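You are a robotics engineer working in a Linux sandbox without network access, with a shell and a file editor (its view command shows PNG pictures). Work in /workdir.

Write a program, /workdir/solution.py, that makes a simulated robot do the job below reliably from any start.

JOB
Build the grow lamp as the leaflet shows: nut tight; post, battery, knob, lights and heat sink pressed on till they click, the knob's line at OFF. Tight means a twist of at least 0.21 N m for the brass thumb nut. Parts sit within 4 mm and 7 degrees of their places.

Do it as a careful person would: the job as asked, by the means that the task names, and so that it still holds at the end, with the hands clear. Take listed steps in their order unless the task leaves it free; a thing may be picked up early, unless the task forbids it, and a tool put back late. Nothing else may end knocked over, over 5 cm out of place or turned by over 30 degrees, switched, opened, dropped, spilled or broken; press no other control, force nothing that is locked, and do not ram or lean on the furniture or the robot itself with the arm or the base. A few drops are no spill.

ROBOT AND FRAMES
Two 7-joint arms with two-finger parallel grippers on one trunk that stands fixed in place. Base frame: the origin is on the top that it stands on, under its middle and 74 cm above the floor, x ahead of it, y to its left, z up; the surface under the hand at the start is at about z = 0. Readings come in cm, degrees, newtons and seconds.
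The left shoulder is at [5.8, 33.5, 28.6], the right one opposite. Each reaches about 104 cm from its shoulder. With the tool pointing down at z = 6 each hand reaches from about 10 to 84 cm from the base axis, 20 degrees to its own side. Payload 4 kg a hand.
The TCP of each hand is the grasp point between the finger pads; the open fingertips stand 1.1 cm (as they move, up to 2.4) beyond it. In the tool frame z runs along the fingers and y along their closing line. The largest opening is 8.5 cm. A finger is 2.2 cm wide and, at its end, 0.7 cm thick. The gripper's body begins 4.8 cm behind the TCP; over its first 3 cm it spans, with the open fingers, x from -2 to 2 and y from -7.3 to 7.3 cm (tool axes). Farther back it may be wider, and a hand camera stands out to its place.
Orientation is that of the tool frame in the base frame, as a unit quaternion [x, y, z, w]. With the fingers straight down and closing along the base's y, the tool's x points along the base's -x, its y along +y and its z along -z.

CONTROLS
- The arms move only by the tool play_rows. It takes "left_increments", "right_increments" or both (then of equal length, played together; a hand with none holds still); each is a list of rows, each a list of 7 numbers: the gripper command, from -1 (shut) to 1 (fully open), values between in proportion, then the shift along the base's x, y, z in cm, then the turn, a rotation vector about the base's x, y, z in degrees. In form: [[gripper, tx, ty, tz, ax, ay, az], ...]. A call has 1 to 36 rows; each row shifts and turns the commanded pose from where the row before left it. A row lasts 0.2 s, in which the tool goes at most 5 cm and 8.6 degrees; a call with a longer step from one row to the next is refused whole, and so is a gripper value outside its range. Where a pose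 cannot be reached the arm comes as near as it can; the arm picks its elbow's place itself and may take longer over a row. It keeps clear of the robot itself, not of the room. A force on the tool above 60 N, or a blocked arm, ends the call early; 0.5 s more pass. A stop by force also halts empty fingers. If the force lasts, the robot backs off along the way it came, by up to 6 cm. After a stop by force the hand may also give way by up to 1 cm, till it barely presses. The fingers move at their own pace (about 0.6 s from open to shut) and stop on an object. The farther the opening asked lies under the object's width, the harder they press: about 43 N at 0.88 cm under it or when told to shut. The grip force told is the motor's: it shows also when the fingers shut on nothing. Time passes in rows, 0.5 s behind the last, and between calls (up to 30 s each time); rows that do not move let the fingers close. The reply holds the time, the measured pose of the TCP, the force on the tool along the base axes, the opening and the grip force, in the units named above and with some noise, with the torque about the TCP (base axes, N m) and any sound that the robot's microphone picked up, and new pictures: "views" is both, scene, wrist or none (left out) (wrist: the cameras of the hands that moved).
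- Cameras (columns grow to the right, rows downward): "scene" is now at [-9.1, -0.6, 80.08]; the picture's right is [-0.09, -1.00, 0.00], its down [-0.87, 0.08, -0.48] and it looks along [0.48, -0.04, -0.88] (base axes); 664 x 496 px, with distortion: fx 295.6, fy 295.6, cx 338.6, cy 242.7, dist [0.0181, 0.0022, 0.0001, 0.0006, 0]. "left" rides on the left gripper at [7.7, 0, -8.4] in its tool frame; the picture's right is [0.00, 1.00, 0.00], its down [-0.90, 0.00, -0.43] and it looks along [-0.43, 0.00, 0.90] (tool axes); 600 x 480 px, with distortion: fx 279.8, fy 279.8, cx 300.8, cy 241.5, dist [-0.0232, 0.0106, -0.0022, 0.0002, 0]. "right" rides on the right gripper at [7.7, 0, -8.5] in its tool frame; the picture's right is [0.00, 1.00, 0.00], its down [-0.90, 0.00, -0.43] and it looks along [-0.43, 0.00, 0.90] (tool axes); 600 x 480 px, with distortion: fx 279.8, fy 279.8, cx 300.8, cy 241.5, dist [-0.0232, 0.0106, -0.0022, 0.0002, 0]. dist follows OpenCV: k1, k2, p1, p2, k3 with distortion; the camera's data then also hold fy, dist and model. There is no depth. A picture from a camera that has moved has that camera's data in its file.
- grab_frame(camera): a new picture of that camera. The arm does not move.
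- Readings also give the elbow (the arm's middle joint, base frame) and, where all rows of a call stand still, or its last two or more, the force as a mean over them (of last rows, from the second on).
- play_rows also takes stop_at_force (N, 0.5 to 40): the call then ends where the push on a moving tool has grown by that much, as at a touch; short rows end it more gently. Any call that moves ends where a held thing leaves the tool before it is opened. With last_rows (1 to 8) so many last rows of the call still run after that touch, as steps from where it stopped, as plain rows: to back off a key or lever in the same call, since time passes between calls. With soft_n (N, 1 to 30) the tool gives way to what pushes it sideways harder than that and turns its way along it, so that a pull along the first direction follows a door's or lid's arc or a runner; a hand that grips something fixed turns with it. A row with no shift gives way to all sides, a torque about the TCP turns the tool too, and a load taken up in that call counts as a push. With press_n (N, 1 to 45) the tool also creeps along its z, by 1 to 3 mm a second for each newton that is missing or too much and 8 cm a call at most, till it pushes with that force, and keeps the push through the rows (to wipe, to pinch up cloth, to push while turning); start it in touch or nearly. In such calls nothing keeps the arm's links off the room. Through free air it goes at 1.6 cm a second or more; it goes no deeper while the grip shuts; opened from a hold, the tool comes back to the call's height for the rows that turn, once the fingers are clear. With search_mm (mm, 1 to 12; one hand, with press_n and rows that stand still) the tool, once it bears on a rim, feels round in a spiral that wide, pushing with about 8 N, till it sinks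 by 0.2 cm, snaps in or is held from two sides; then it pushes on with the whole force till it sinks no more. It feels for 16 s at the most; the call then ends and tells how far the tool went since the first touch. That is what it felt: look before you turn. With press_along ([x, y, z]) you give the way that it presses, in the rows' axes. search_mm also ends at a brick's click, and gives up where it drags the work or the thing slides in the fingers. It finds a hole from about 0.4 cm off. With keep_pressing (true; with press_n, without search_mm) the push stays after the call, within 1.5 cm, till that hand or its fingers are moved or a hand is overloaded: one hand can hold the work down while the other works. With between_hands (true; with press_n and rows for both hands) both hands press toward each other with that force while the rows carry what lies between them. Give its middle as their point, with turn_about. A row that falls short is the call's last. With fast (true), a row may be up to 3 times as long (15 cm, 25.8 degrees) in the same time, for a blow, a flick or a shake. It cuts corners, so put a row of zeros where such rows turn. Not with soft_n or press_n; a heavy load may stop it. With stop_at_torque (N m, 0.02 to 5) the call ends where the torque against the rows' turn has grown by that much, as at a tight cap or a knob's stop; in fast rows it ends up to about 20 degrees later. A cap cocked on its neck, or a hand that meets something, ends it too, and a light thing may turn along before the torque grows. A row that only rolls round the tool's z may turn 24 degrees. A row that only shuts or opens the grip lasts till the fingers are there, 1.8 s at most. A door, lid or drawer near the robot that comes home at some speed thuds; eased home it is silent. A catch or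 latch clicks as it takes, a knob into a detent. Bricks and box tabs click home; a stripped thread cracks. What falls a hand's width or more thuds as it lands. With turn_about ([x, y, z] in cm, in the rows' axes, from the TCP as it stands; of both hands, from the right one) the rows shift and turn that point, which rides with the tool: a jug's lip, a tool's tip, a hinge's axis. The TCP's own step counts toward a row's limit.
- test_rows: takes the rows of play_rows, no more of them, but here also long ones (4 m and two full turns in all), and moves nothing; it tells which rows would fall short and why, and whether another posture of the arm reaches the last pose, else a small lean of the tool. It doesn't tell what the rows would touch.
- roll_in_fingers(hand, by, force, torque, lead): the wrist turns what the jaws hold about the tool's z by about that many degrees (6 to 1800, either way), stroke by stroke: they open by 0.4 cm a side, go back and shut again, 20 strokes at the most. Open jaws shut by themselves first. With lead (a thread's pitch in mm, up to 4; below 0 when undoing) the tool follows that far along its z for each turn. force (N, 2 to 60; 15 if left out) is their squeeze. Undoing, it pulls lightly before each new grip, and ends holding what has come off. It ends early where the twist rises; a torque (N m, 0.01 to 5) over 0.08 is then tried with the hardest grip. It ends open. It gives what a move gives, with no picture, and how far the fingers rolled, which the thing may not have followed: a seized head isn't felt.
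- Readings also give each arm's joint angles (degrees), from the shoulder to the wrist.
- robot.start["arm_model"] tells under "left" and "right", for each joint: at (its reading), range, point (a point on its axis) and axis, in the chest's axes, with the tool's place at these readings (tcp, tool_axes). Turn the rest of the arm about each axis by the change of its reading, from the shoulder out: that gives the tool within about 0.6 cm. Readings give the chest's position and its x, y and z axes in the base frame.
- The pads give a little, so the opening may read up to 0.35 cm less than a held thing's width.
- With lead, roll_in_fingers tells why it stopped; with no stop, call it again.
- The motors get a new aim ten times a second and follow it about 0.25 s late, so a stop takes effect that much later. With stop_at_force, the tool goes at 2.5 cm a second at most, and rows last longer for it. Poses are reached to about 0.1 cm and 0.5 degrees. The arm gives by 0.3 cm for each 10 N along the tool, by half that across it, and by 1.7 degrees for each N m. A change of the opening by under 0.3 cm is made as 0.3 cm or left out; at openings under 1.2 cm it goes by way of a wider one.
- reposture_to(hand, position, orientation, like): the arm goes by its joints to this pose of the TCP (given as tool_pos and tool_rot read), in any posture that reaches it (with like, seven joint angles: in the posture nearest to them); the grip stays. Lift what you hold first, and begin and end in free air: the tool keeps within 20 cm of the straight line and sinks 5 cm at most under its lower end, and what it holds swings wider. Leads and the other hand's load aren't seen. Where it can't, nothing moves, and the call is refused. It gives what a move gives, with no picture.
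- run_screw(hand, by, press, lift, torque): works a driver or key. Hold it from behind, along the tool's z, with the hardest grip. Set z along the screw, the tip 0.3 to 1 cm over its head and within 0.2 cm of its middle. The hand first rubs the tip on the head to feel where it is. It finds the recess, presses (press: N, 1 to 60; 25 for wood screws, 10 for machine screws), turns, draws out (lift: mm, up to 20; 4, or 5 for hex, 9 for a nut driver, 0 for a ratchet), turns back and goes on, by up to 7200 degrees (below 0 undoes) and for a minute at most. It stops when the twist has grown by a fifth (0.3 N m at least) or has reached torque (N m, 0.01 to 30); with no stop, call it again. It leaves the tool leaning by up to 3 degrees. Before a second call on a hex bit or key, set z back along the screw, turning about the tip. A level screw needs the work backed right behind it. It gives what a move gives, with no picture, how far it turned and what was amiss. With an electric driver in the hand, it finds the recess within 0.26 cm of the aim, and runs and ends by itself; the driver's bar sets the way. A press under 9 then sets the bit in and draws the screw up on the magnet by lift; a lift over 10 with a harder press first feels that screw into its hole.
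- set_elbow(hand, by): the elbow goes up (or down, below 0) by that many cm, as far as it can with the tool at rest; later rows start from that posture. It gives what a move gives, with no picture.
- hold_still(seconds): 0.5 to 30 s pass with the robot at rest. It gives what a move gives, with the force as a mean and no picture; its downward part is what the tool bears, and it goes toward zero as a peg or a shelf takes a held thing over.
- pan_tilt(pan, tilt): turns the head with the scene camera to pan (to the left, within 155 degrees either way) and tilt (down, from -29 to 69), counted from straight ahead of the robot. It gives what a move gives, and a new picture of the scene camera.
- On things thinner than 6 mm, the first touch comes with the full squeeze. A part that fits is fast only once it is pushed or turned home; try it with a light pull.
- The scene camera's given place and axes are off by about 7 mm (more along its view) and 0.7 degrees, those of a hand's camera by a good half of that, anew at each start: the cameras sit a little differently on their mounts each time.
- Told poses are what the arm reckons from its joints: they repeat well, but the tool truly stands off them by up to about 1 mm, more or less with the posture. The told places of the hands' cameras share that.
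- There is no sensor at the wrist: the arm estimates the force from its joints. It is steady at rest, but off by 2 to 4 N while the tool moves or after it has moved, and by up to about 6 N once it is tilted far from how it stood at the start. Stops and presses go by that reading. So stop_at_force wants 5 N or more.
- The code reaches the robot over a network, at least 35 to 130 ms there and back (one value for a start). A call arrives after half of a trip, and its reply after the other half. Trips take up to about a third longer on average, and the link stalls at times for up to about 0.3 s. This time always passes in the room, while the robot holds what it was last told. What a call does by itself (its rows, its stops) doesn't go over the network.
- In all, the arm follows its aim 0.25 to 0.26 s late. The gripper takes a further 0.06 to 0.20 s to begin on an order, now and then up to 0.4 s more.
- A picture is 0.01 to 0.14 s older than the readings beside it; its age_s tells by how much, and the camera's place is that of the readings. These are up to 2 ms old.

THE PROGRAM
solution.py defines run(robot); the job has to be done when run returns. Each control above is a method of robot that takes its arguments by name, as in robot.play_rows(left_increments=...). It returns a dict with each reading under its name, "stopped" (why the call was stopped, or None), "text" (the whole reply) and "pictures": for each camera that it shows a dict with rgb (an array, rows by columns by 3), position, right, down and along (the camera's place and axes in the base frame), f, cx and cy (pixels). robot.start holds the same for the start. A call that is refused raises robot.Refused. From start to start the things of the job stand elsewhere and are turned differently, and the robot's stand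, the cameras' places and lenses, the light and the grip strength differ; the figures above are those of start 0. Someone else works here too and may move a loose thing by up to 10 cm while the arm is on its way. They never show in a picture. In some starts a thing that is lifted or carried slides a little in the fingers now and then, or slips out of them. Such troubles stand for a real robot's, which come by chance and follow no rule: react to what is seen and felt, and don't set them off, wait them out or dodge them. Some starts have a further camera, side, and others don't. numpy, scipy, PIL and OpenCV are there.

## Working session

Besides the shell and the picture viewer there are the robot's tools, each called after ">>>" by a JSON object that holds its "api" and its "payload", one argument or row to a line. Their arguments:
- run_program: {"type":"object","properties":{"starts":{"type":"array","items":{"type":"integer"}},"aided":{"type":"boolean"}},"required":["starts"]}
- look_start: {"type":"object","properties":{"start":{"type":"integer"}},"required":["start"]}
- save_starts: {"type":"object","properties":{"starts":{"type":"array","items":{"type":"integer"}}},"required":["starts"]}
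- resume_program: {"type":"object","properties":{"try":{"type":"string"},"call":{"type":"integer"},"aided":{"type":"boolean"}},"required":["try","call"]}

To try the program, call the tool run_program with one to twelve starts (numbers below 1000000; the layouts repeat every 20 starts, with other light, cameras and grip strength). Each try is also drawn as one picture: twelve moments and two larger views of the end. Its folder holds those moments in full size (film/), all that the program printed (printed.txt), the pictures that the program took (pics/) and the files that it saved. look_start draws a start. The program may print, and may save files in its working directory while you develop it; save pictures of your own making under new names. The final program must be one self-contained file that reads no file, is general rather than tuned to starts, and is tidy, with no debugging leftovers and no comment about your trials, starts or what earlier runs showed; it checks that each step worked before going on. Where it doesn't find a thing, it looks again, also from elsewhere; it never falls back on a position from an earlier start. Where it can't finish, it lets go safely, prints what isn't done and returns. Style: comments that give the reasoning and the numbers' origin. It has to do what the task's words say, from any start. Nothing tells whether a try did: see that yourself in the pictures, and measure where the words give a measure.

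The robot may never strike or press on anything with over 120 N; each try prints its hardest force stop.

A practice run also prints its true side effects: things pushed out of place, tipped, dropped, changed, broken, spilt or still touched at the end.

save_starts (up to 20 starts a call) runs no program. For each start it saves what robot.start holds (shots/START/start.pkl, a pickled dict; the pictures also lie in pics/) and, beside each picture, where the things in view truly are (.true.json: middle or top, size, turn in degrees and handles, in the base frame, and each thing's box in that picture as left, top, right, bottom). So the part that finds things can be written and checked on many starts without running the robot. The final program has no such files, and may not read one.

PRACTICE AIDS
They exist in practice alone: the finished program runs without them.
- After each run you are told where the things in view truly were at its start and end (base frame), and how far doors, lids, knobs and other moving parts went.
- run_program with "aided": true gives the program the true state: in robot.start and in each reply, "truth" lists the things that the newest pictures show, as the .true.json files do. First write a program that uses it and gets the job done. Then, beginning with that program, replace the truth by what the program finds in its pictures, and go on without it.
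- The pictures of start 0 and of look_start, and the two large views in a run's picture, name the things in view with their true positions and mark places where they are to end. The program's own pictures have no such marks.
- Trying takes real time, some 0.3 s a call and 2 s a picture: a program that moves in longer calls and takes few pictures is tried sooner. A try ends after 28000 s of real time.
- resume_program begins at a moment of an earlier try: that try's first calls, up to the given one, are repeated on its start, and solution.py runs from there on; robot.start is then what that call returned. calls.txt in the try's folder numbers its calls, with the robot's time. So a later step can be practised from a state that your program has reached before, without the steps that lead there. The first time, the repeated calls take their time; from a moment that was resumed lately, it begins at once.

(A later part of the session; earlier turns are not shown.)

>>> {"api": "run_program", "payload": {
  "starts": [213,214,215,216,217,218]
}}

```text
start 213: the program ran to its end; ended at 970 s after 337 calls; force stops 0; side effects: none; picture: runs/054_start213/film.png
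truly, at the start (base frame, cm): lamp foot middle [30.1, -8.1, 2.3], turned 169.0 degrees; clay saucer middle [37.0, 26.5, 1.4], turned -90.0 degrees; white lamp head middle [37.5, -35.9, 1.4], turned -90.0 degrees; black spacer middle [22.0, 28.0, 0.8], turned -90.0 degrees; green battery middle [22.0, 15.0, 1.8], turned -90.0 degrees; timer knob middle [28.2, 27.5, 1.3], turned -90.0 degrees; square lamp post middle [32.0, 16.5, 8.7], turned -90.0 degrees; brass thumb nut middle [22.0, 22.0, 1.1], turned -90.0 degrees; red plug-in light middle [21.5, -29.5, 1.5], turned -90.0 degrees; blue plug-in light middle [21.5, -36.0, 1.5], turned -90.0 degrees; black heat sink middle [29.2, -36.0, 1.6], turned -90.0 degrees; grow lamp leaflet middle [56.1, -12.6, 13.3], turned -90.0 degrees; yellow lamp tray middle [30.0, 22.0, 1.7], turned -90.0 degrees; grey lamp tray middle [30.0, -36.0, 0.7], turned -90.0 degrees
truly, at the end (base frame, cm): lamp foot middle [22.3, -5.0, 2.3], turned 162.0 degrees; clay saucer middle [20.2, -6.5, 2.2], turned -124.0 degrees; white lamp head middle [22.5, -7.7, 14.7], turned 161.0 degrees; black spacer middle [29.6, -10.2, 16.1], turned -171.0 degrees; green battery middle [30.7, -3.4, 2.6], turned 162.0 degrees; timer knob middle [15.5, 1.6, 2.1], turned 162.0 degrees; brass thumb nut middle [29.5, -10.1, 17.2], turned -78.0 degrees; black heat sink middle [20.1, -6.9, 16.3], turned 160.0 degrees; tube plug middle [49.3, -67.0, 0.7], turned 90.0 degrees; tube plug middle [49.3, -68.9, 0.7], turned 90.0 degrees; blue towel middle [21.9, 47.0, 2.0], its own corners [[20.0, 47.3, 0.1], [13.5, 42.8, 1.2], [30.0, 41.6, 1.5], [36.3, 43.4, 0.1]], 21% lying open; tube plug middle [49.3, -70.8, 0.7], turned 90.0 degrees; tube plug middle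 [49.3, -72.7, 0.7], turned 90.0 degrees; drip tube middle [21.5, -67.0, 0.2]; tube plug middle [49.3, -74.6, 0.7], turned 90.0 degrees; drip tube middle [21.5, -68.9, 0.2]
The lamp is built.

start 214: the program ran to its end; ended at 748 s after 263 calls; force stops 0; side effects: none; picture: runs/054_start214/film.png
truly, at the start (base frame, cm): lamp foot middle [25.7, -9.2, 2.3], turned -16.0 degrees; clay saucer middle [35.9, 27.8, 1.4], turned -86.0 degrees; white lamp head middle [37.5, -35.9, 1.4], turned -90.0 degrees; black spacer middle [20.9, 28.4, 0.8], turned -86.0 degrees; green battery middle [21.7, 15.4, 1.8], turned -86.0 degrees; timer knob middle [27.1, 28.3, 1.3], turned -86.0 degrees; square lamp post middle [31.6, 17.5, 8.7], turned -86.0 degrees; brass thumb nut middle [21.3, 22.4, 1.1], turned -86.0 degrees; red plug-in light middle [24.4, -26.6, 1.5], turned 73.0 degrees; blue plug-in light middle [21.5, -36.0, 1.5], turned -90.0 degrees; white plug-in light middle [29.5, -53.8, 1.1], turned -18.0 degrees; black heat sink middle [29.0, -40.2, 1.6], turned 114.0 degrees; grow lamp leaflet middle [56.0, -6.9, 13.3], turned -90.0 degrees; yellow lamp tray middle [29.2, 22.9, 1.7], turned -86.0 degrees; grey lamp tray middle [30.0, -36.0, 0.7], turned -90.0 degrees
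truly, at the end (base frame, cm): lamp foot middle [25.7, -9.2, 2.3], turned -16.0 degrees; clay saucer middle [27.7, -7.7, 2.2], turned -148.0 degrees; white lamp head middle [25.3, -6.5, 14.7], turned -17.0 degrees; black spacer middle [18.2, -4.4, 16.1], turned -178.0 degrees; green battery middle [17.3, -11.1, 2.6], turned 164.0 degrees; timer knob middle [32.7, -15.6, 2.1], turned -16.0 degrees; square lamp post middle [18.2, -4.4, 9.5], turned 74.0 degrees; brass thumb nut middle [18.2, -4.4, 17.2], turned -72.0 degrees; red plug-in light middle [24.1, -6.2, 15.2], turned 161.0 degrees; blue plug-in light middle [27.8, -7.3, 15.2], turned -105.0 degrees; black heat sink middle [27.8, -7.3, 16.3], turned 163.0 degrees; tube plug middle [49.3, -67.0, 0.7], turned 90.0 degrees; tube plug middle [49.3, -68.9, 0.7], turned 90.0 degrees; blue towel middle [21.9, 47.0, 2.0], its own corners [[20.0, 47.3, 0.1], [13.5, 42.8, 1.2], [30.0, 41.6, 1.5], [36.3, 43.4, 0.1]], 21% lying open; tube plug middle [49.3, -70.8, 0.7], turned 90.0 degrees; tube plug middle [49.3, -72.7, 0.7], turned 90.0 degrees
The lamp is built.

start 215: the program ran to its end; ended at 917 s after 313 calls; force stops 0; side effects: none; picture: runs/054_start215/film.png
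truly, at the start (base frame, cm): lamp foot middle [31.6, -12.9, 2.3], turned -137.0 degrees; clay saucer middle [40.4, 23.2, 1.4], turned -88.0 degrees; white lamp head middle [42.2, -40.9, 1.4], turned -89.0 degrees; black spacer middle [25.4, 24.1, 0.8], turned -88.0 degrees; green battery middle [25.9, 11.1, 1.8], turned -88.0 degrees; timer knob middle [31.6, 23.9, 1.3], turned -88.0 degrees; square lamp post middle [35.9, 13.0, 8.7], turned -88.0 degrees; brass thumb nut middle [25.6, 18.1, 1.1], turned -88.0 degrees; red plug-in light middle [28.6, -30.9, 1.5], turned 45.0 degrees; blue plug-in light middle [28.7, -41.8, 1.5], turned 12.0 degrees; white plug-in light middle [28.2, -51.7, 1.7], turned -160.0 degrees; black heat sink middle [33.9, -41.1, 1.6], turned -89.0 degrees; grow lamp leaflet middle [60.5, -12.0, 13.3], turned -90.0 degrees; yellow lamp tray middle [33.6, 18.5, 1.7], turned -88.0 degrees; grey lamp tray middle [34.7, -41.1, 0.7], turned -89.0 degrees
truly, at the end (base frame, cm): lamp foot middle [31.7, -12.9, 2.3], turned -137.0 degrees; clay saucer middle [31.9, -15.4, 2.2], turned 74.0 degrees; white lamp head middle [34.1, -14.0, 14.7], turned -137.0 degrees; black spacer middle [39.7, -8.9, 16.1], turned -136.0 degrees; green battery middle [34.3, -4.7, 2.6], turned -137.0 degrees; timer knob middle [22.6, -15.7, 2.1], turned -137.0 degrees; square lamp post middle [39.6, -8.9, 9.5], turned -47.0 degrees; brass thumb nut middle [39.6, -8.9, 17.2], turned -16.0 degrees; white plug-in light middle [29.4, -18.3, 15.2], turned -29.0 degrees; black heat sink middle [32.2, -15.7, 16.3], turned 43.0 degrees; grey lamp tray middle [34.7, -41.1, 0.7], turned -89.0 degrees; blue towel middle [26.9, 42.0, 2.0], its own corners [[25.0, 42.3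, 0.1], [18.5, 37.8, 1.2], [35.0, 36.6, 1.5], [41.3, 38.4, 0.1]], 21% lying open; drip tube middle [26.5, -72.0, 0.2]; drip tube middle [26.5, -73.9, 0.2]; tube plug middle [54.3, -72.0, 0.7], turned 90.0 degrees; drip tube middle [26.5, -75.8, 0.2]
The lamp is built.

start 216: the program ran to its end; ended at 844 s after 298 calls; force stops 0; side effects: none; picture: runs/054_start216/film.png
truly, at the start (base frame, cm): lamp foot middle [28.1, -10.5, 2.3], turned -21.0 degrees; clay saucer middle [37.0, 26.5, 1.4], turned -90.0 degrees; white lamp head middle [37.5, -35.9, 1.4], turned -90.0 degrees; black spacer middle [22.0, 28.0, 0.8], turned -90.0 degrees; green battery middle [22.0, 15.0, 1.8], turned -90.0 degrees; timer knob middle [28.2, 27.5, 1.3], turned -90.0 degrees; square lamp post middle [32.0, 16.5, 8.7], turned -90.0 degrees; brass thumb nut middle [22.0, 22.0, 1.1], turned -90.0 degrees; red plug-in light middle [21.5, -29.5, 1.5], turned -90.0 degrees; blue plug-in light middle [21.5, -36.0, 1.5], turned -90.0 degrees; white plug-in light middle [23.9, -43.6, 1.5], turned -95.0 degrees; black heat sink middle [29.2, -36.0, 1.6], turned -90.0 degrees; grow lamp leaflet middle [55.5, -7.0, 13.3], turned -90.0 degrees; yellow lamp tray middle [30.0, 22.0, 1.7], turned -90.0 degrees; grey lamp tray middle [30.0, -36.0, 0.7], turned -90.0 degrees; blue towel middle [21.9, 47.0, 2.0], its own corners [[20.0, 47.3, 0.1], [13.5, 42.8, 1.2], [30.0, 41.6, 1.5], [36.3, 43.4, 0.1]], 21% lying open
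truly, at the end (base frame, cm): lamp foot middle [28.1, -10.4, 2.3], turned -21.0 degrees; clay saucer middle [30.3, -9.1, 2.2], turned 157.0 degrees; white lamp head middle [28.0, -7.8, 14.7], turned -22.0 degrees; black spacer middle [21.1, -4.9, 16.1], turned 171.0 degrees; green battery middle [19.6, -11.6, 2.6], turned 159.0 degrees; timer knob middle [34.5, -17.4, 2.1], turned -22.0 degrees; square lamp post middle [21.1, -5.0, 9.5], turned -112.0 degrees; brass thumb nut middle [21.1, -5.0, 17.2], turned -20.0 degrees; black heat sink middle [30.4, -8.7, 16.3], turned -22.0 degrees; tube plug middle [49.3, -67.0, 0.7], turned 90.0 degrees; tube plug middle [49.3, -68.9, 0.7], turned 90.0 degrees; blue towel middle [21.9, 47.0, 2.0], its own corners [[20.0, 47.3, 0.1], [13.5, 42.8, 1.2], [30.0, 41.6, 1.5], [36.3, 43.4, 0.1]], 21% lying open; tube plug middle [49.3, -70.8, 0.7], turned 90.0 degrees; tube plug middle [49.3, -72.7, 0.7], turned 90.0 degrees; drip tube middle [21.5, -67.0, 0.2]; tube plug middle [49.3, -74.6, 0.7], turned 90.0 degrees
saucer: it is not in sight where it was
The lamp is built.

start 217: the program ran to its end; ended at 856 s after 287 calls; force stops 0; side effects: none; picture: runs/054_start217/film.png
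truly, at the start (base frame, cm): lamp foot middle [31.3, 3.6, 2.3], turned -179.0 degrees; clay saucer middle [41.4, 35.7, 1.4], turned -92.0 degrees; white lamp head middle [42.5, -25.9, 1.4], turned -90.0 degrees; black spacer middle [26.5, 37.7, 0.8], turned -92.0 degrees; green battery middle [26.0, 24.7, 1.8], turned -92.0 degrees; timer knob middle [32.6, 37.0, 1.3], turned -92.0 degrees; square lamp post middle [36.1, 25.8, 8.7], turned -92.0 degrees; brass thumb nut middle [26.3, 31.7, 1.1], turned -92.0 degrees; red plug-in light middle [26.4, -15.7, 1.5], turned 29.0 degrees; blue plug-in light middle [26.5, -26.0, 1.5], turned -90.0 degrees; white plug-in light middle [23.1, -41.9, 1.1], turned 32.0 degrees; black heat sink middle [34.2, -26.0, 1.6], turned -90.0 degrees; grow lamp leaflet middle [61.1, 4.4, 13.3], turned -91.0 degrees; yellow lamp tray middle [34.3, 31.4, 1.7], turned -92.0 degrees; grey lamp tray middle [35.0, -26.0, 0.7], turned -90.0 degrees; blue towel middle [26.9, 57.0, 2.0], its own corners [[25.0, 57.3, 0.1], [18.4, 52.8, 1.2], [35.0, 51.6, 1.5], [41.3, 53.4, 0.1]], 21% lying open
truly, at the end (base frame, cm): lamp foot middle [31.3, 3.6, 2.3], turned -179.0 degrees; clay saucer middle [29.8, 1.5, 2.2], turned -75.0 degrees; white lamp head middle [32.4, 1.2, 14.7], turned -180.0 degrees; green battery middle [38.7, 7.9, 2.6], turned -179.0 degrees; timer knob middle [22.7, 7.6, 2.1], turned -179.0 degrees; square lamp post middle [39.8, 1.2, 9.5], turned 1.0 degrees; brass thumb nut middle [39.8, 1.2, 17.2], turned -59.0 degrees; black heat sink middle [29.8, 1.2, 16.3], turned 0.0 degrees; blue towel middle [26.9, 57.0, 2.0], its own corners [[25.0, 57.3, 0.1], [18.4, 52.8, 1.2], [35.0, 51.6, 1.5], [41.3, 53.4, 0.1]], 21%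 lying open; drip tube middle [26.5, -57.0, 0.2]; drip tube middle [26.5, -58.9, 0.2]; drip tube middle [26.5, -60.8, 0.2]; drip tube middle [26.5, -62.7, 0.2]; drip tube middle [26.5, -64.6, 0.2]; drip tube middle [26.5, -66.5, 0.2]; tube plug middle [54.3, -57.0, 0.7], turned 90.0 degrees
head: it is not in sight where it was
The lamp is built.

start 218: the program ran to its end; ended at 840 s after 281 calls; force stops 0; side effects: none; picture: runs/054_start218/film.png
truly, at the start (base frame, cm): lamp foot middle [27.0, -1.7, 2.3], turned -179.0 degrees; clay saucer middle [35.6, 32.9, 1.4], turned -90.0 degrees; white lamp head middle [36.7, -29.6, 1.4], turned -88.0 degrees; black spacer middle [20.6, 34.5, 0.8], turned -90.0 degrees; green battery middle [20.5, 21.5, 1.8], turned -90.0 degrees; timer knob middle [26.8, 33.9, 1.3], turned -90.0 degrees; square lamp post middle [30.5, 22.9, 8.7], turned -90.0 degrees; brass thumb nut middle [20.6, 28.5, 1.1], turned -90.0 degrees; red plug-in light middle [25.5, -20.6, 1.5], turned -59.0 degrees; blue plug-in light middle [22.8, -31.5, 1.5], turned -171.0 degrees; white plug-in light middle [18.0, -41.6, 1.5], turned 150.0 degrees; black heat sink middle [28.4, -30.0, 1.6], turned -88.0 degrees; grow lamp leaflet middle [55.5, -2.0, 13.3], turned -90.0 degrees; yellow lamp tray middle [28.6, 28.4, 1.7], turned -90.0 degrees; blue towel middle [21.9, 52.0, 2.0], its own corners [[20.0, 52.3, 0.1], [13.5, 47.8, 1.2], [30.0, 46.6, 1.5], [36.3, 48.4, 0.1]], 21% lying open; grey lamp tray middle [29.2, -30.0, 0.7], turned -88.0 degrees
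truly, at the end (base frame, cm): lamp foot middle [27.0, -1.7, 2.3], turned -179.0 degrees; clay saucer middle [25.5, -3.8, 2.2], turned 118.0 degrees; white lamp head middle [28.1, -4.2, 14.7], turned -180.0 degrees; green battery middle [34.4, 2.6, 2.6], turned -179.0 degrees; timer knob middle [18.4, 2.4, 2.1], turned -180.0 degrees; brass thumb nut middle [35.5, -4.1, 17.2], turned -148.0 degrees; black heat sink middle [25.5, -4.2, 16.3], turned -180.0 degrees; tube plug middle [49.3, -62.0, 0.7], turned 90.0 degrees; tube plug middle [49.3, -63.9, 0.7], turned 90.0 degrees; tube plug middle [49.3, -65.8, 0.7], turned 90.0 degrees; blue towel middle [21.9, 52.0, 2.0], its own corners [[20.0, 52.3, 0.1], [13.5, 47.8, 1.2], [30.0, 46.6, 1.5], [36.3, 48.4, 0.1]], 21% lying open; tube plug middle [49.3, -67.7, 0.7], turned 90.0 degrees; tube plug middle [49.3, -69.6, 0.7], turned 90.0 degrees; drip tube middle [21.5, -62.0, 0.2]; tube plug middle [49.3, -71.5, 0.7], turned 90.0 degrees; drip tube middle [21.5, -63.9, 0.2]
The lamp is built.
```

```bash
cd /workdir && cmp solution.py dev/solution_054.py && echo same && wc -l solution.py
```

```text
same
2429 solution.py
```

>>> {"api": "run_program", "payload": {
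  "starts": [219,220,221,222,223,224]
}}

```text
start 219: the program ran to its end; ended at 809 s after 275 calls; force stops 0; side effects: none; picture: runs/055_start219/film.png
truly, at the start (base frame, cm): lamp foot middle [26.7, -1.3, 2.3], turned -152.0 degrees; clay saucer middle [36.1, 32.0, 1.4], turned -87.0 degrees; white lamp head middle [37.5, -30.9, 1.4], turned -90.0 degrees; black spacer middle [21.1, 32.7, 0.8], turned -87.0 degrees; green battery middle [21.7, 19.7, 1.8], turned -87.0 degrees; timer knob middle [27.3, 32.5, 1.3], turned -87.0 degrees; square lamp post middle [31.6, 21.7, 8.7], turned -87.0 degrees; brass thumb nut middle [21.4, 26.7, 1.1], turned -87.0 degrees; red plug-in light middle [25.8, -16.0, 1.1], turned -16.0 degrees; blue plug-in light middle [21.5, -31.0, 1.5], turned -90.0 degrees; white plug-in light middle [23.7, -41.1, 1.5], turned -171.0 degrees; black heat sink middle [29.2, -31.0, 1.6], turned -90.0 degrees; grow lamp leaflet middle [55.5, -2.0, 13.3], turned -90.0 degrees; yellow lamp tray middle [29.4, 27.1, 1.7], turned -87.0 degrees; grey lamp tray middle [30.0, -31.0, 0.7], turned -90.0 degrees
truly, at the end (base frame, cm): lamp foot middle [26.7, -1.3, 2.3], turned -152.0 degrees; clay saucer middle [26.3, -3.9, 2.2], turned 165.0 degrees; white lamp head middle [28.9, -3.2, 14.7], turned -152.0 degrees; black spacer middle [35.5, 0.4, 16.1], turned -118.0 degrees; green battery middle [31.4, 5.9, 2.6], turned -152.0 degrees; timer knob middle [17.2, -1.6, 2.1], turned -153.0 degrees; square lamp post middle [35.4, 0.4, 9.5], turned -61.0 degrees; brass thumb nut middle [35.4, 0.4, 17.2], turned -28.0 degrees; black heat sink middle [26.6, -4.4, 16.3], turned -152.0 degrees; tube plug middle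 [49.3, -62.0, 0.7], turned 90.0 degrees; tube plug middle [49.3, -63.9, 0.7], turned 90.0 degrees; tube plug middle [49.3, -65.8, 0.7], turned 90.0 degrees; blue towel middle [21.9, 52.0, 2.0], its own corners [[20.0, 52.3, 0.1], [13.4, 47.8, 1.2], [30.0, 46.6, 1.5], [36.3, 48.4, 0.1]], 21% lying open; tube plug middle [49.3, -67.7, 0.7], turned 90.0 degrees; tube plug middle [49.3, -69.6, 0.7], turned 90.0 degrees; drip tube middle [21.5, -62.0, 0.2]
The lamp is built.

start 220: the program ran to its end; ended at 806 s after 274 calls; force stops 0; side effects: none; picture: runs/055_start220/film.png
truly, at the start (base frame, cm): lamp foot middle [28.2, -2.5, 2.3], turned -117.0 degrees; clay saucer middle [37.0, 31.5, 1.4], turned -90.0 degrees; white lamp head middle [37.5, -30.9, 1.4], turned -90.0 degrees; green battery middle [22.0, 20.0, 1.8], turned -90.0 degrees; square lamp post middle [32.0, 21.5, 8.7], turned -90.0 degrees; brass thumb nut middle [22.0, 27.0, 1.1], turned -90.0 degrees; red plug-in light middle [21.5, -24.5, 1.5], turned -90.0 degrees; blue plug-in light middle [21.5, -31.0, 1.5], turned -90.0 degrees; white plug-in light middle [18.6, -36.9, 1.5], turned -101.0 degrees; black heat sink middle [27.5, -28.8, 1.6], turned -83.0 degrees; grow lamp leaflet middle [55.5, -2.0, 13.3], turned -90.0 degrees; yellow lamp tray middle [30.0, 27.0, 1.7], turned -90.0 degrees; grey lamp tray middle [30.0, -31.0, 0.7], turned -90.0 degrees; blue towel middle [21.9, 52.0, 2.0], its own corners [[20.0, 52.3, 0.1], [13.5, 47.8, 1.2], [30.0, 46.6, 1.5], [36.3, 48.4, 0.1]], 21% lying open
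truly, at the end (base frame, cm): lamp foot middle [28.3, -2.4, 2.3], turned -117.0 degrees; clay saucer middle [29.3, -4.7, 2.2], turned 107.0 degrees; white lamp head middle [31.0, -2.7, 14.7], turned -117.0 degrees; black spacer middle [34.5, 4.0, 16.1], turned -148.0 degrees; green battery middle [28.0, 6.2, 2.6], turned -117.0 degrees; timer knob middle [20.6, -8.0, 2.1], turned -118.0 degrees; square lamp post middle [34.4, 4.0, 9.5], turned -27.0 degrees; brass thumb nut middle [34.4, 3.9, 17.2], turned 4.0 degrees; black heat sink middle [29.9, -4.9, 16.3], turned -117.0 degrees; tube plug middle [49.3, -62.0, 0.7], turned 90.0 degrees; tube plug middle [49.3, -63.9, 0.7], turned 90.0 degrees; tube plug middle [49.3, -65.8, 0.7], turned 90.0 degrees; blue towel middle [21.9, 52.0, 2.0], its own corners [[20.0, 52.3, 0.1], [13.5, 47.8, 1.2], [30.0, 46.6, 1.5], [36.3, 48.4, 0.1]], 21% lying open; tube plug middle [49.3, -67.7, 0.7], turned 90.0 degrees; tube plug middle [49.3, -69.6, 0.7], turned 90.0 degrees; drip tube middle [21.5, -62.0, 0.2]
The lamp is built.

start 221: the program ran to its end; ended at 817 s after 296 calls; force stops 0; side effects: none; picture: runs/055_start221/film.png
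truly, at the start (base frame, cm): lamp foot middle [29.8, 0.0, 2.3], turned -174.0 degrees; clay saucer middle [37.0, 31.5, 1.4], turned -90.0 degrees; white lamp head middle [37.5, -30.9, 1.4], turned -90.0 degrees; black spacer middle [22.0, 33.0, 0.8], turned -90.0 degrees; green battery middle [22.0, 20.0, 1.8], turned -90.0 degrees; timer knob middle [28.2, 32.5, 1.3], turned -90.0 degrees; square lamp post middle [32.0, 21.5, 8.7], turned -90.0 degrees; brass thumb nut middle [22.0, 27.0, 1.1], turned -90.0 degrees; red plug-in light middle [23.2, -20.3, 1.5], turned -124.0 degrees; blue plug-in light middle [21.5, -31.0, 1.5], turned -90.0 degrees; white plug-in light middle [19.6, -40.7, 1.5], turned -159.0 degrees; black heat sink middle [28.5, -32.7, 1.6], turned 90.0 degrees; yellow lamp tray middle [30.0, 27.0, 1.7], turned -90.0 degrees; grow lamp leaflet middle [55.5, -2.0, 13.3], turned -90.0 degrees; blue towel middle [21.9, 52.0, 2.0], its own corners [[20.0, 52.3, 0.1], [13.4, 47.8, 1.2], [30.0, 46.6, 1.5], [36.3, 48.4, 0.1]], 21% lying open; grey lamp tray middle [30.0, -31.0, 0.7], turned -90.0 degrees
truly, at the end (base frame, cm): lamp foot middle [29.8, -0.1, 2.3], turned -174.0 degrees; clay saucer middle [28.5, -2.2, 2.2], turned -174.0 degrees; white lamp head middle [31.1, -2.4, 14.7], turned -175.0 degrees; green battery middle [36.9, 4.9, 2.6], turned -174.0 degrees; timer knob middle [21.0, 3.3, 2.1], turned -175.0 degrees; square lamp post middle [38.5, -1.7, 9.5], turned -84.0 degrees; brass thumb nut middle [38.5, -1.7, 17.2], turned -52.0 degrees; black heat sink middle [28.6, -2.6, 16.3], turned 5.0 degrees; tube plug middle [49.3, -62.0, 0.7], turned 90.0 degrees; tube plug middle [49.3, -63.9, 0.7], turned 90.0 degrees; tube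 plug middle [49.3, -65.8, 0.7], turned 90.0 degrees; blue towel middle [21.9, 52.0, 2.0], its own corners [[20.0, 52.3, 0.1], [13.4, 47.8, 1.2], [30.0, 46.6, 1.5], [36.3, 48.4, 0.1]], 21% lying open; tube plug middle [49.3, -67.7, 0.7], turned 90.0 degrees; tube plug middle [49.3, -69.6, 0.7], turned 90.0 degrees; drip tube middle [21.5, -62.0, 0.2]; tube plug middle [49.3, -71.5, 0.7], turned 90.0 degrees
nut: it is not fast
The lamp is built.

start 222: the program ran to its end; ended at 1014 s after 340 calls; force stops 0; side effects: none; picture: runs/055_start222/film.png
truly, at the start (base frame, cm): lamp foot middle [30.8, -11.0, 2.3], turned 170.0 degrees; clay saucer middle [42.0, 26.5, 1.4], turned -90.0 degrees; white lamp head middle [42.5, -35.9, 1.4], turned -90.0 degrees; black spacer middle [27.0, 28.0, 0.8], turned -90.0 degrees; green battery middle [27.0, 15.0, 1.8], turned -90.0 degrees; timer knob middle [33.2, 27.5, 1.3], turned -90.0 degrees; square lamp post middle [37.0, 16.5, 8.7], turned -90.0 degrees; brass thumb nut middle [27.0, 22.0, 1.1], turned -90.0 degrees; red plug-in light middle [26.5, -29.5, 1.5], turned -90.0 degrees; blue plug-in light middle [28.9, -34.3, 1.5], turned 172.0 degrees; white plug-in light middle [32.6, -46.1, 1.5], turned -102.0 degrees; black heat sink middle [34.2, -36.0, 1.6], turned -90.0 degrees; yellow lamp tray middle [35.0, 22.0, 1.7], turned -90.0 degrees; grow lamp leaflet middle [61.0, -8.0, 13.3], turned -91.0 degrees; grey lamp tray middle [35.0, -36.0, 0.7], turned -90.0 degrees
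truly, at the end (base frame, cm): lamp foot middle [22.6, -10.9, 2.3], turned 169.0 degrees; clay saucer middle [20.8, -12.6, 2.2], turned -104.0 degrees; white lamp head middle [23.2, -13.5, 14.7], turned 169.0 degrees; black spacer middle [30.6, -14.9, 16.1], turned -162.0 degrees; green battery middle [30.8, -8.1, 2.6], turned 169.0 degrees; timer knob middle [15.0, -5.2, 2.1], turned 169.0 degrees; square lamp post middle [30.5, -14.9, 9.5], turned -100.0 degrees; brass thumb nut middle [30.5, -14.9, 17.2], turned -54.0 degrees; black heat sink middle [20.7, -13.0, 16.3], turned -12.0 degrees; blue towel middle [26.9, 47.0, 2.0], its own corners [[25.0, 47.3, 0.1], [18.5, 42.8, 1.2], [35.0, 41.6, 1.5], [41.3, 43.4, 0.1]], 21% lying open; drip tube middle [26.5, -67.0, 0.2]; drip tube middle [26.5, -68.9, 0.2]; drip tube middle [26.5, -70.8, 0.2]; tube plug middle [54.3, -67.0, 0.7], turned 90.0 degrees; tube plug middle [54.3, -68.9, 0.7], turned 90.0 degrees; drip tube middle [26.5, -72.7, 0.2]
The lamp is built.

start 223: the program ran to its end; ended at 818 s after 286 calls; force stops 0; side effects: none; picture: runs/055_start223/film.png
truly, at the start (base frame, cm): lamp foot middle [28.3, -4.9, 2.3], turned 166.0 degrees; clay saucer middle [37.0, 31.5, 1.4], turned -90.0 degrees; white lamp head middle [37.5, -30.9, 1.4], turned -90.0 degrees; black spacer middle [22.0, 33.0, 0.8], turned -90.0 degrees; green battery middle [22.0, 20.0, 1.8], turned -90.0 degrees; timer knob middle [28.2, 32.5, 1.3], turned -90.0 degrees; square lamp post middle [32.0, 21.5, 8.7], turned -90.0 degrees; brass thumb nut middle [22.0, 27.0, 1.1], turned -90.0 degrees; red plug-in light middle [23.6, -20.5, 1.5], turned 33.0 degrees; blue plug-in light middle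 [21.5, -31.0, 1.5], turned -90.0 degrees; white plug-in light middle [21.9, -42.3, 1.5], turned 86.0 degrees; black heat sink middle [29.2, -31.0, 1.6], turned -90.0 degrees; grow lamp leaflet middle [55.5, -2.0, 13.3], turned -90.0 degrees; yellow lamp tray middle [30.0, 27.0, 1.7], turned -90.0 degrees; grey lamp tray middle [30.0, -31.0, 0.7], turned -90.0 degrees; blue towel middle [21.9, 52.0, 2.0], its own corners [[20.0, 52.3, 0.1], [13.4, 47.8, 1.2], [30.0, 46.6, 1.5], [36.3, 48.4, 0.1]], 21% lying open
truly, at the end (base frame, cm): lamp foot middle [28.3, -4.9, 2.3], turned 166.0 degrees; clay saucer middle [26.3, -6.5, 2.2], turned -119.0 degrees; white lamp head middle [28.7, -7.7, 14.7], turned 167.0 degrees; green battery middle [36.5, -2.6, 2.6], turned 166.0 degrees; timer knob middle [21.0, 1.2, 2.1], turned 166.0 degrees; square lamp post middle [35.9, -9.4, 9.5], turned -103.0 degrees; brass thumb nut middle [35.9, -9.4, 17.2], turned -72.0 degrees; black heat sink middle [26.2, -7.2, 16.3], turned -13.0 degrees; tube plug middle [49.3, -62.0, 0.7], turned 90.0 degrees; tube plug middle [49.3, -63.9, 0.7], turned 90.0 degrees; tube plug middle [49.3, -65.8, 0.7], turned 90.0 degrees; blue towel middle [21.9, 52.0, 2.0], its own corners [[20.0, 52.3, 0.1], [13.4, 47.8, 1.2], [30.0, 46.6, 1.5], [36.3, 48.4, 0.1]], 21% lying open; tube plug middle [49.3, -67.7, 0.7], turned 90.0 degrees; tube plug middle [49.3, -69.6, 0.7], turned 90.0 degrees; drip tube middle [21.5, -62.0, 0.2]; tube plug middle [49.3, -71.5, 0.7], turned 90.0 degrees
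The lamp is built.

start 224: the program ran to its end; ended at 891 s after 309 calls; force stops 0; side effects: none; picture: runs/055_start224/film.png
truly, at the start (base frame, cm): lamp foot middle [24.9, 0.5, 2.3], turned 9.0 degrees; clay saucer middle [37.0, 31.5, 1.4], turned -90.0 degrees; white lamp head middle [37.5, -30.9, 1.4], turned -90.0 degrees; black spacer middle [22.0, 33.0, 0.8], turned -90.0 degrees; green battery middle [22.0, 20.0, 1.8], turned -90.0 degrees; timer knob middle [28.2, 32.5, 1.3], turned -90.0 degrees; square lamp post middle [32.0, 21.5, 8.7], turned -90.0 degrees; brass thumb nut middle [22.0, 27.0, 1.1], turned -90.0 degrees; red plug-in light middle [23.8, -15.3, 1.3], turned 1.0 degrees; blue plug-in light middle [21.5, -31.0, 1.5], turned -90.0 degrees; white plug-in light middle [18.9, -36.8, 1.5], turned -160.0 degrees; black heat sink middle [29.5, -34.6, 1.6], turned 96.0 degrees; grow lamp leaflet middle [55.5, -2.0, 13.3], turned -90.0 degrees; yellow lamp tray middle [30.0, 27.0, 1.7], turned -90.0 degrees; grey lamp tray middle [30.0, -31.0, 0.7], turned -90.0 degrees; blue towel middle [21.9, 52.0, 2.0], its own corners [[20.0, 52.3, 0.1], [13.5, 47.8, 1.2], [30.0, 46.6, 1.5], [36.3, 48.4, 0.1]], 21% lying open
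truly, at the end (base frame, cm): lamp foot middle [24.9, 0.4, 2.3], turned 9.0 degrees; clay saucer middle [26.1, 2.6, 2.2], turned -126.0 degrees; white lamp head middle [23.5, 2.7, 14.7], turned 8.0 degrees; green battery middle [18.2, -4.9, 2.6], turned -171.0 degrees; timer knob middle [34.0, -2.4, 2.1], turned 9.0 degrees; square lamp post middle [16.2, 1.6, 9.5], turned -81.0 degrees; brass thumb nut middle [16.2, 1.6, 17.2], turned -111.0 degrees; black heat sink middle [26.1, 3.0, 16.3], turned -172.0 degrees; tube plug middle [49.3, -62.0, 0.7], turned 90.0 degrees; tube plug middle [49.3, -63.9, 0.7], turned 90.0 degrees; tube plug middle [49.3, -65.8, 0.7], turned 90.0 degrees; blue towel middle [21.9, 52.0, 2.0], its own corners [[20.0, 52.3, 0.1], [13.5, 47.8, 1.2], [30.0, 46.6, 1.5], [36.3, 48.4, 0.1]], 21% lying open; tube plug middle [49.3, -67.7, 0.7], turned 90.0 degrees; tube plug middle [49.3, -69.6, 0.7], turned 90.0 degrees; drip tube middle [21.5, -62.0, 0.2]; tube plug middle [49.3, -71.5, 0.7], turned 90.0 degrees
The lamp is built.
```

```bash
cd /workdir; for d in runs/054_* runs/055_*; do echo "== $d: $(tr '\n' '|' < $d/printed.txt)"; done; ls runs/055_start221 runs/055_start221/film; grep -n "roll_in" runs/055_start221/calls.txt | cut -c1-300
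```

```text
== runs/054_start213: The lamp is built.|
== runs/054_start214: The lamp is built.|
== runs/054_start215: The lamp is built.|
== runs/054_start216: saucer: it is not in sight where it was|The lamp is built.|
== runs/054_start217: head: it is not in sight where it was|The lamp is built.|
== runs/054_start218: The lamp is built.|
== runs/055_start219: The lamp is built.|
== runs/055_start220: The lamp is built.|
== runs/055_start221: nut: it is not fast|The lamp is built.|
== runs/055_start222: The lamp is built.|
== runs/055_start223: The lamp is built.|
== runs/055_start224: The lamp is built.|
runs/055_start221:
calls.txt
film
film.png
pics
printed.txt
solution.py

runs/055_start221/film:
00_0s.png
01_28s.png
02_53s.png
03_77s.png
04_134s.png
05_177s.png
06_234s.png
07_289s.png
08_358s.png
09_487s.png
10_694s.png
11_817s.png
182:182 486.9 s roll_in_fingers
183:183 531.5 s roll_in_fingers
194:194 625.7 s roll_in_fingers
```

View /workdir/runs/055_start221/film.png

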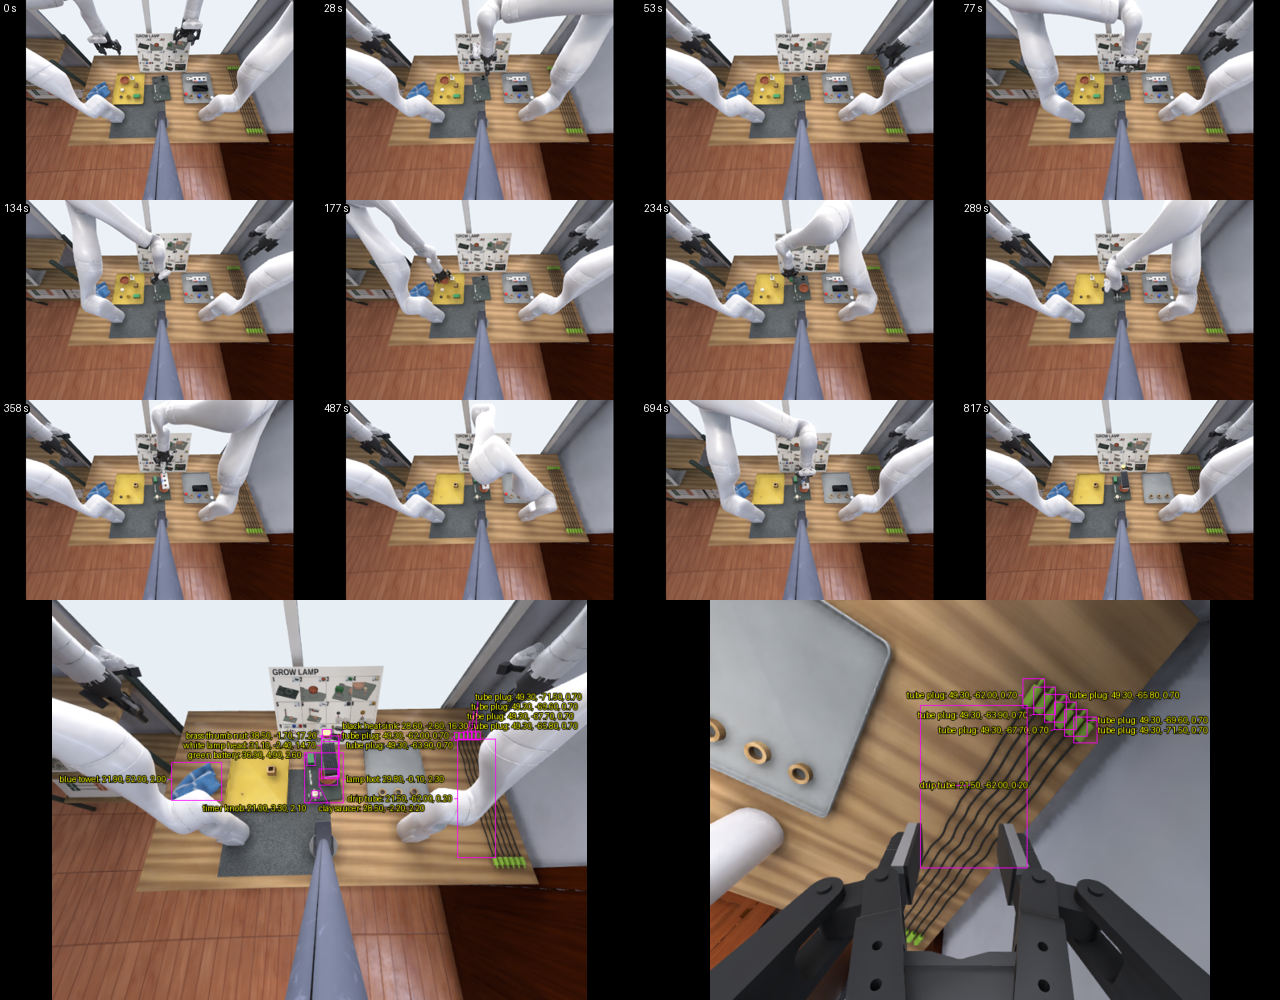

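```bash
cd /workdir && grep -n "not fast" solution.py; grep -n "roll_in_fingers" solution.py; sed -n 168,205p runs/055_start221/calls.txt; for d in runs/054_* runs/055_*; do echo "$d rolls: $(grep -c roll_in $d/calls.txt) cmp: $(cmp -s $d/solution.py solution.py && echo same)"; done
```

```text
2347:            raise Setback('it is not fast')
2265:            stopped = arm.take(self.robot.roll_in_fingers(
168 398.7 s play_rows
169 401.4 s play_rows
170 402.1 s play_rows
171 403.3 s play_rows
172 404.5 s play_rows
173 405.4 s play_rows
174 406.2 s play_rows
175 411.8 s play_rows
176 412.5 s play_rows
177 414.2 s play_rows
178 414.9 s play_rows
179 416.3 s play_rows
180 418.2 s play_rows
181 420.2 s play_rows
182 486.9 s roll_in_fingers
183 531.5 s roll_in_fingers
184 532.8 s play_rows
185 534.1 s play_rows
186 534.9 s play_rows
187 541.9 s play_rows
188 548.5 s play_rows
189 549.3 s play_rows
190 551.9 s play_rows
191 552.6 s play_rows
192 553.9 s play_rows
193 555.5 s play_rows
194 625.7 s roll_in_fingers
195 626.4 s play_rows
196 627.8 s play_rows
197 628.5 s play_rows
198 633.9 s play_rows
199 634.7 s play_rows
200 637.2 s play_rows
201 637.9 s play_rows
202 639.0 s play_rows
203 640.1 s play_rows
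204 641.0 s play_rows
205 641.8 s play_rows
runs/054_start213 rolls: 3 cmp: same
runs/054_start214 rolls: 3 cmp: same
runs/054_start215 rolls: 3 cmp: same
runs/054_start216 rolls: 3 cmp: same
runs/054_start217 rolls: 3 cmp: same
runs/054_start218 rolls: 3 cmp: same
runs/055_start219 rolls: 3 cmp: same
runs/055_start220 rolls: 3 cmp: same
runs/055_start221 rolls: 3 cmp: same
runs/055_start222 rolls: 3 cmp: same
runs/055_start223 rolls: 3 cmp: same
runs/055_start224 rolls: 3 cmp: same
```

```bash
cd /workdir && awk '/^    def (tighten|screw|mount_nut|nut)/,/^    def zzz/' solution.py | head -5; n=$(grep -n "roll_in_fingers" solution.py | head -1 | cut -d: -f1); sed -n "$((n-45)),$((n+110))p" solution.py
```

```text
    def tighten(self, arm):
        """Spins the nut down its 1.25 mm thread, six turns in all.  Asks for 0.35 N m, well
        over the 0.21 that count as tight, and well under the 0.6 at which the pads slip."""
        arm.held = None
        for torque in (0.35,) * 4 + (0.27,):
        self.travel(arm, backed(T, 2.5))
        arm.move([shifted(T, 0.4 * Z)], 1.0, stop_at_force=force + 2)
        self.touch_down(arm, force)

    def poke(self, name):
        """Presses a part home with the shut fingertips, which can't slide on it as a grip does."""
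        body = self.scene.things[name]
        top = apply(body.pose, (0, 0, body.shape.corners[:, 2].max()))
        arm, T = plan_poke(sorted(self.arms, key=lambda arm: arm in self.parked), top + 0.2 * Z, self.obstacles(name))
        self.pokes += 1
        if arm is None:
            raise Setback('no finger reaches it')
        self.lay_finger(arm, T, 10)
        self.press_home(arm, (22, 32, 40, 45))
        for _ in range(2):      # the force is read up to 4 N high, and a tight fit takes 45: add 5 N at a time
            if not self.clicked():
                arm.shove(5 * GIVE)
        arm.move([arm.pose, backed(arm.pose, STANDOFF)], 3.0)

    def shift(self, name):
        """Moves a part that no grip reaches into the open, with the shut fingertips."""
        part = self.scene.things[name]
        arm, T, way, pushing = plan_shift(sorted(self.arms, key=lambda arm: arm in self.parked),
                                          part, self.obstacles(name), self.shifts)
        self.shifts.append(way)
        if pushing:
            arm.opening = 0
            self.travel(arm, backed(T, STANDOFF))
            arm.move([T], 1.0, stop_at_force=7)
        else:
            self.lay_finger(arm, T, min(4 + 2 * len(self.shifts), 10))
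        arm.move([shifted(arm.order, way)], 0.4, stop_at_force=15)
        clear = shifted(arm.pose, -0.1 * way)
        arm.move([arm.pose, clear, backed(clear, STANDOFF)], 2.0)
        arm.opening, self.fell = OPEN, True
        self.locate(name)
        if (middle_of(self.scene.things[name]) - middle_of(part)) @ unit(way) > 1:
            self.shifts[-1] = -way      # it went along, so the way to shun is the way back

    def tighten(self, arm):
        """Spins the nut down its 1.25 mm thread, six turns in all.  Asks for 0.35 N m, well
        over the 0.21 that count as tight, and well under the 0.6 at which the pads slip."""
        arm.held = None
        for torque in (0.35,) * 4 + (0.27,):
            z = arm.pose[2, 3]
            stopped = arm.take(self.robot.roll_in_fingers(
                hand=arm.side, by=1080, force=15, torque=torque, lead=1.25))['stopped']
            if stopped or arm.pose[2, 3] > z + 0.1:
                break
        arm.order, arm.opening = arm.pose, arm.width
        return 'twist' in (stopped or '')

    def release(self, arm, step):
        """Lets go of a part in its seat, and makes it fast if the grip can.  Gives whether it is."""
        name, width = step.part, arm.held_width
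        if step.clicks and slant(arm.pose) < 25:
            # Above some 30 N a part slides in the fingers; on the post they bear on its collar.
            self.press_home(arm, (18, 28, 38, 45) if width < 1.5 else (18, 28))
        self.feel(arm)
        self.scene.put(name, Body(arm.held.shape, self.tool_for(arm, step, arm.pose) @ arm.held.pose))
        fast = self.tighten(arm) if name == 'nut' else self.clicked() or not step.clicks
        self.let_go(arm, width + 1.3)
        return fast

    def inspect(self, step):
        """Checks in pictures that a part sits in its seat; if it isn't there, finds it."""
        arm = next(arm for arm in self.arms if arm not in self.parked)
        for look in range(3):
            views = self.look_round(self.scene.seat(step)[:3, 3], arm) if look else [arm.look()]
            there, seen = self.follow(step.on, views), self.follow(step.part, views)
            if seen and self.scene.seated(step.part, 0.35):
                return
            if look and (there or seen):
                break
            if look == 1:       # the lamp has been moved, and the part may have gone with it
                self.locate('foot', arm)
                self.scene.put(step.part, Body(KINDS[step.part].shape, self.scene.seat(step)))
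        if not seen:
            self.locate(step.part)
        raise Setback('it does not sit in its seat')

    def turn_in_seat(self, step):
        """Takes a part again without lifting it, to tighten the nut or to set the knob."""
        part = self.scene.things[step.part]
        goals = [self.scene.seat(step) @ spin for spin in step.spins]
        plan = plan_move(self.arms, step, part, goals, self.obstacles(step.part), self.failed, (0,))
        if not plan:
            raise Setback('no grip reaches it')
        if not self.grip(plan):
            return False
        if step.period:
            arm = plan.arm
            arm.move([frame(arm.order[:3, 3], self.tool_for(arm, step, arm.order)[:3, :3])])
        return self.release(plan.arm, step)

    def mount(self, step):
        """One try at a step.  Gives True when the part is in its seat and fast."""
        name = step.part
        if name not in self.scene.things:
            self.locate(name)
        in_seat = self.scene.seated(name, step.lodged)
        if not in_seat or not (name == 'nut' or self.clicked() or step.clicks and self.pokes < 2):
            self.clicks_before, self.pokes = sum(arm.clicks for arm in self.arms), 0
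            plan, direct = self.choose(step)
            if plan is None:
                self.shift(name)
            if plan is None or not self.grip(plan):
                return False
            arm = plan.arm
            arm.move([shifted(arm.order, 1.0 * Z)], 1.0)
            self.follow_held(arm, [arm.look()])
            if not direct:
                self.set_down(arm, plan.step, plan.goal, plan.goal @ plan.grasp)
                self.detours += 1
                return False
            self.insert(arm, step, plan.goal @ plan.grasp)
            fast = self.release(arm, step)
        elif name == 'nut' or name == 'knob' and self.clicked():
            fast = self.turn_in_seat(step)
        else:
            fast = False
        if step.clicks and not self.clicked():
            self.poke(name)
        self.inspect(step)
        if not (fast or self.clicked()):
            if name == 'battery':       # its top and bottom look alike, but it clicks only the right way up
                self.scene.put(name, rolled(self.scene.things[name], 180))
            raise Setback('it is not fast')
        if name == 'knob' and abs(self.scene.misfit(name)[3]) > 3:      # read to 2 degrees, and 7 are allowed
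            raise Setback('its line is not at OFF')
        return True

    def recover(self, step):
        """After a setback: nothing in the hands, and the part's place known."""
        for arm in self.arms:
            if arm.held and arm.width > arm.held_width - 0.5:
                self.put_away(arm, step)
            elif arm.held:
                self.scene.put(step.part, Body(arm.held.shape, arm.pose @ arm.held.pose))
                arm.held, self.fell = None, True
                arm.move([arm.pose, shifted(arm.pose, 3 * Z)])
                arm.opening = OPEN
                self.locate(step.part)

    def complete(self, step):
        """Tries a step till it is done."""
        self.failed, self.shifts, self.pokes, self.detours, self.fell = [], [], 0, 0, False
        self.clicks_before, losses = sum(arm.clicks for arm in self.arms), 0
        for _ in range(16):
            self.grips = []
            try:
                self.recover(step)
                if self.mount(step):
                    return self.scene.built.append(step.part)
            except (Setback, self.robot.Refused) as setback:
                print(f'{step.part}: {setback}')
```

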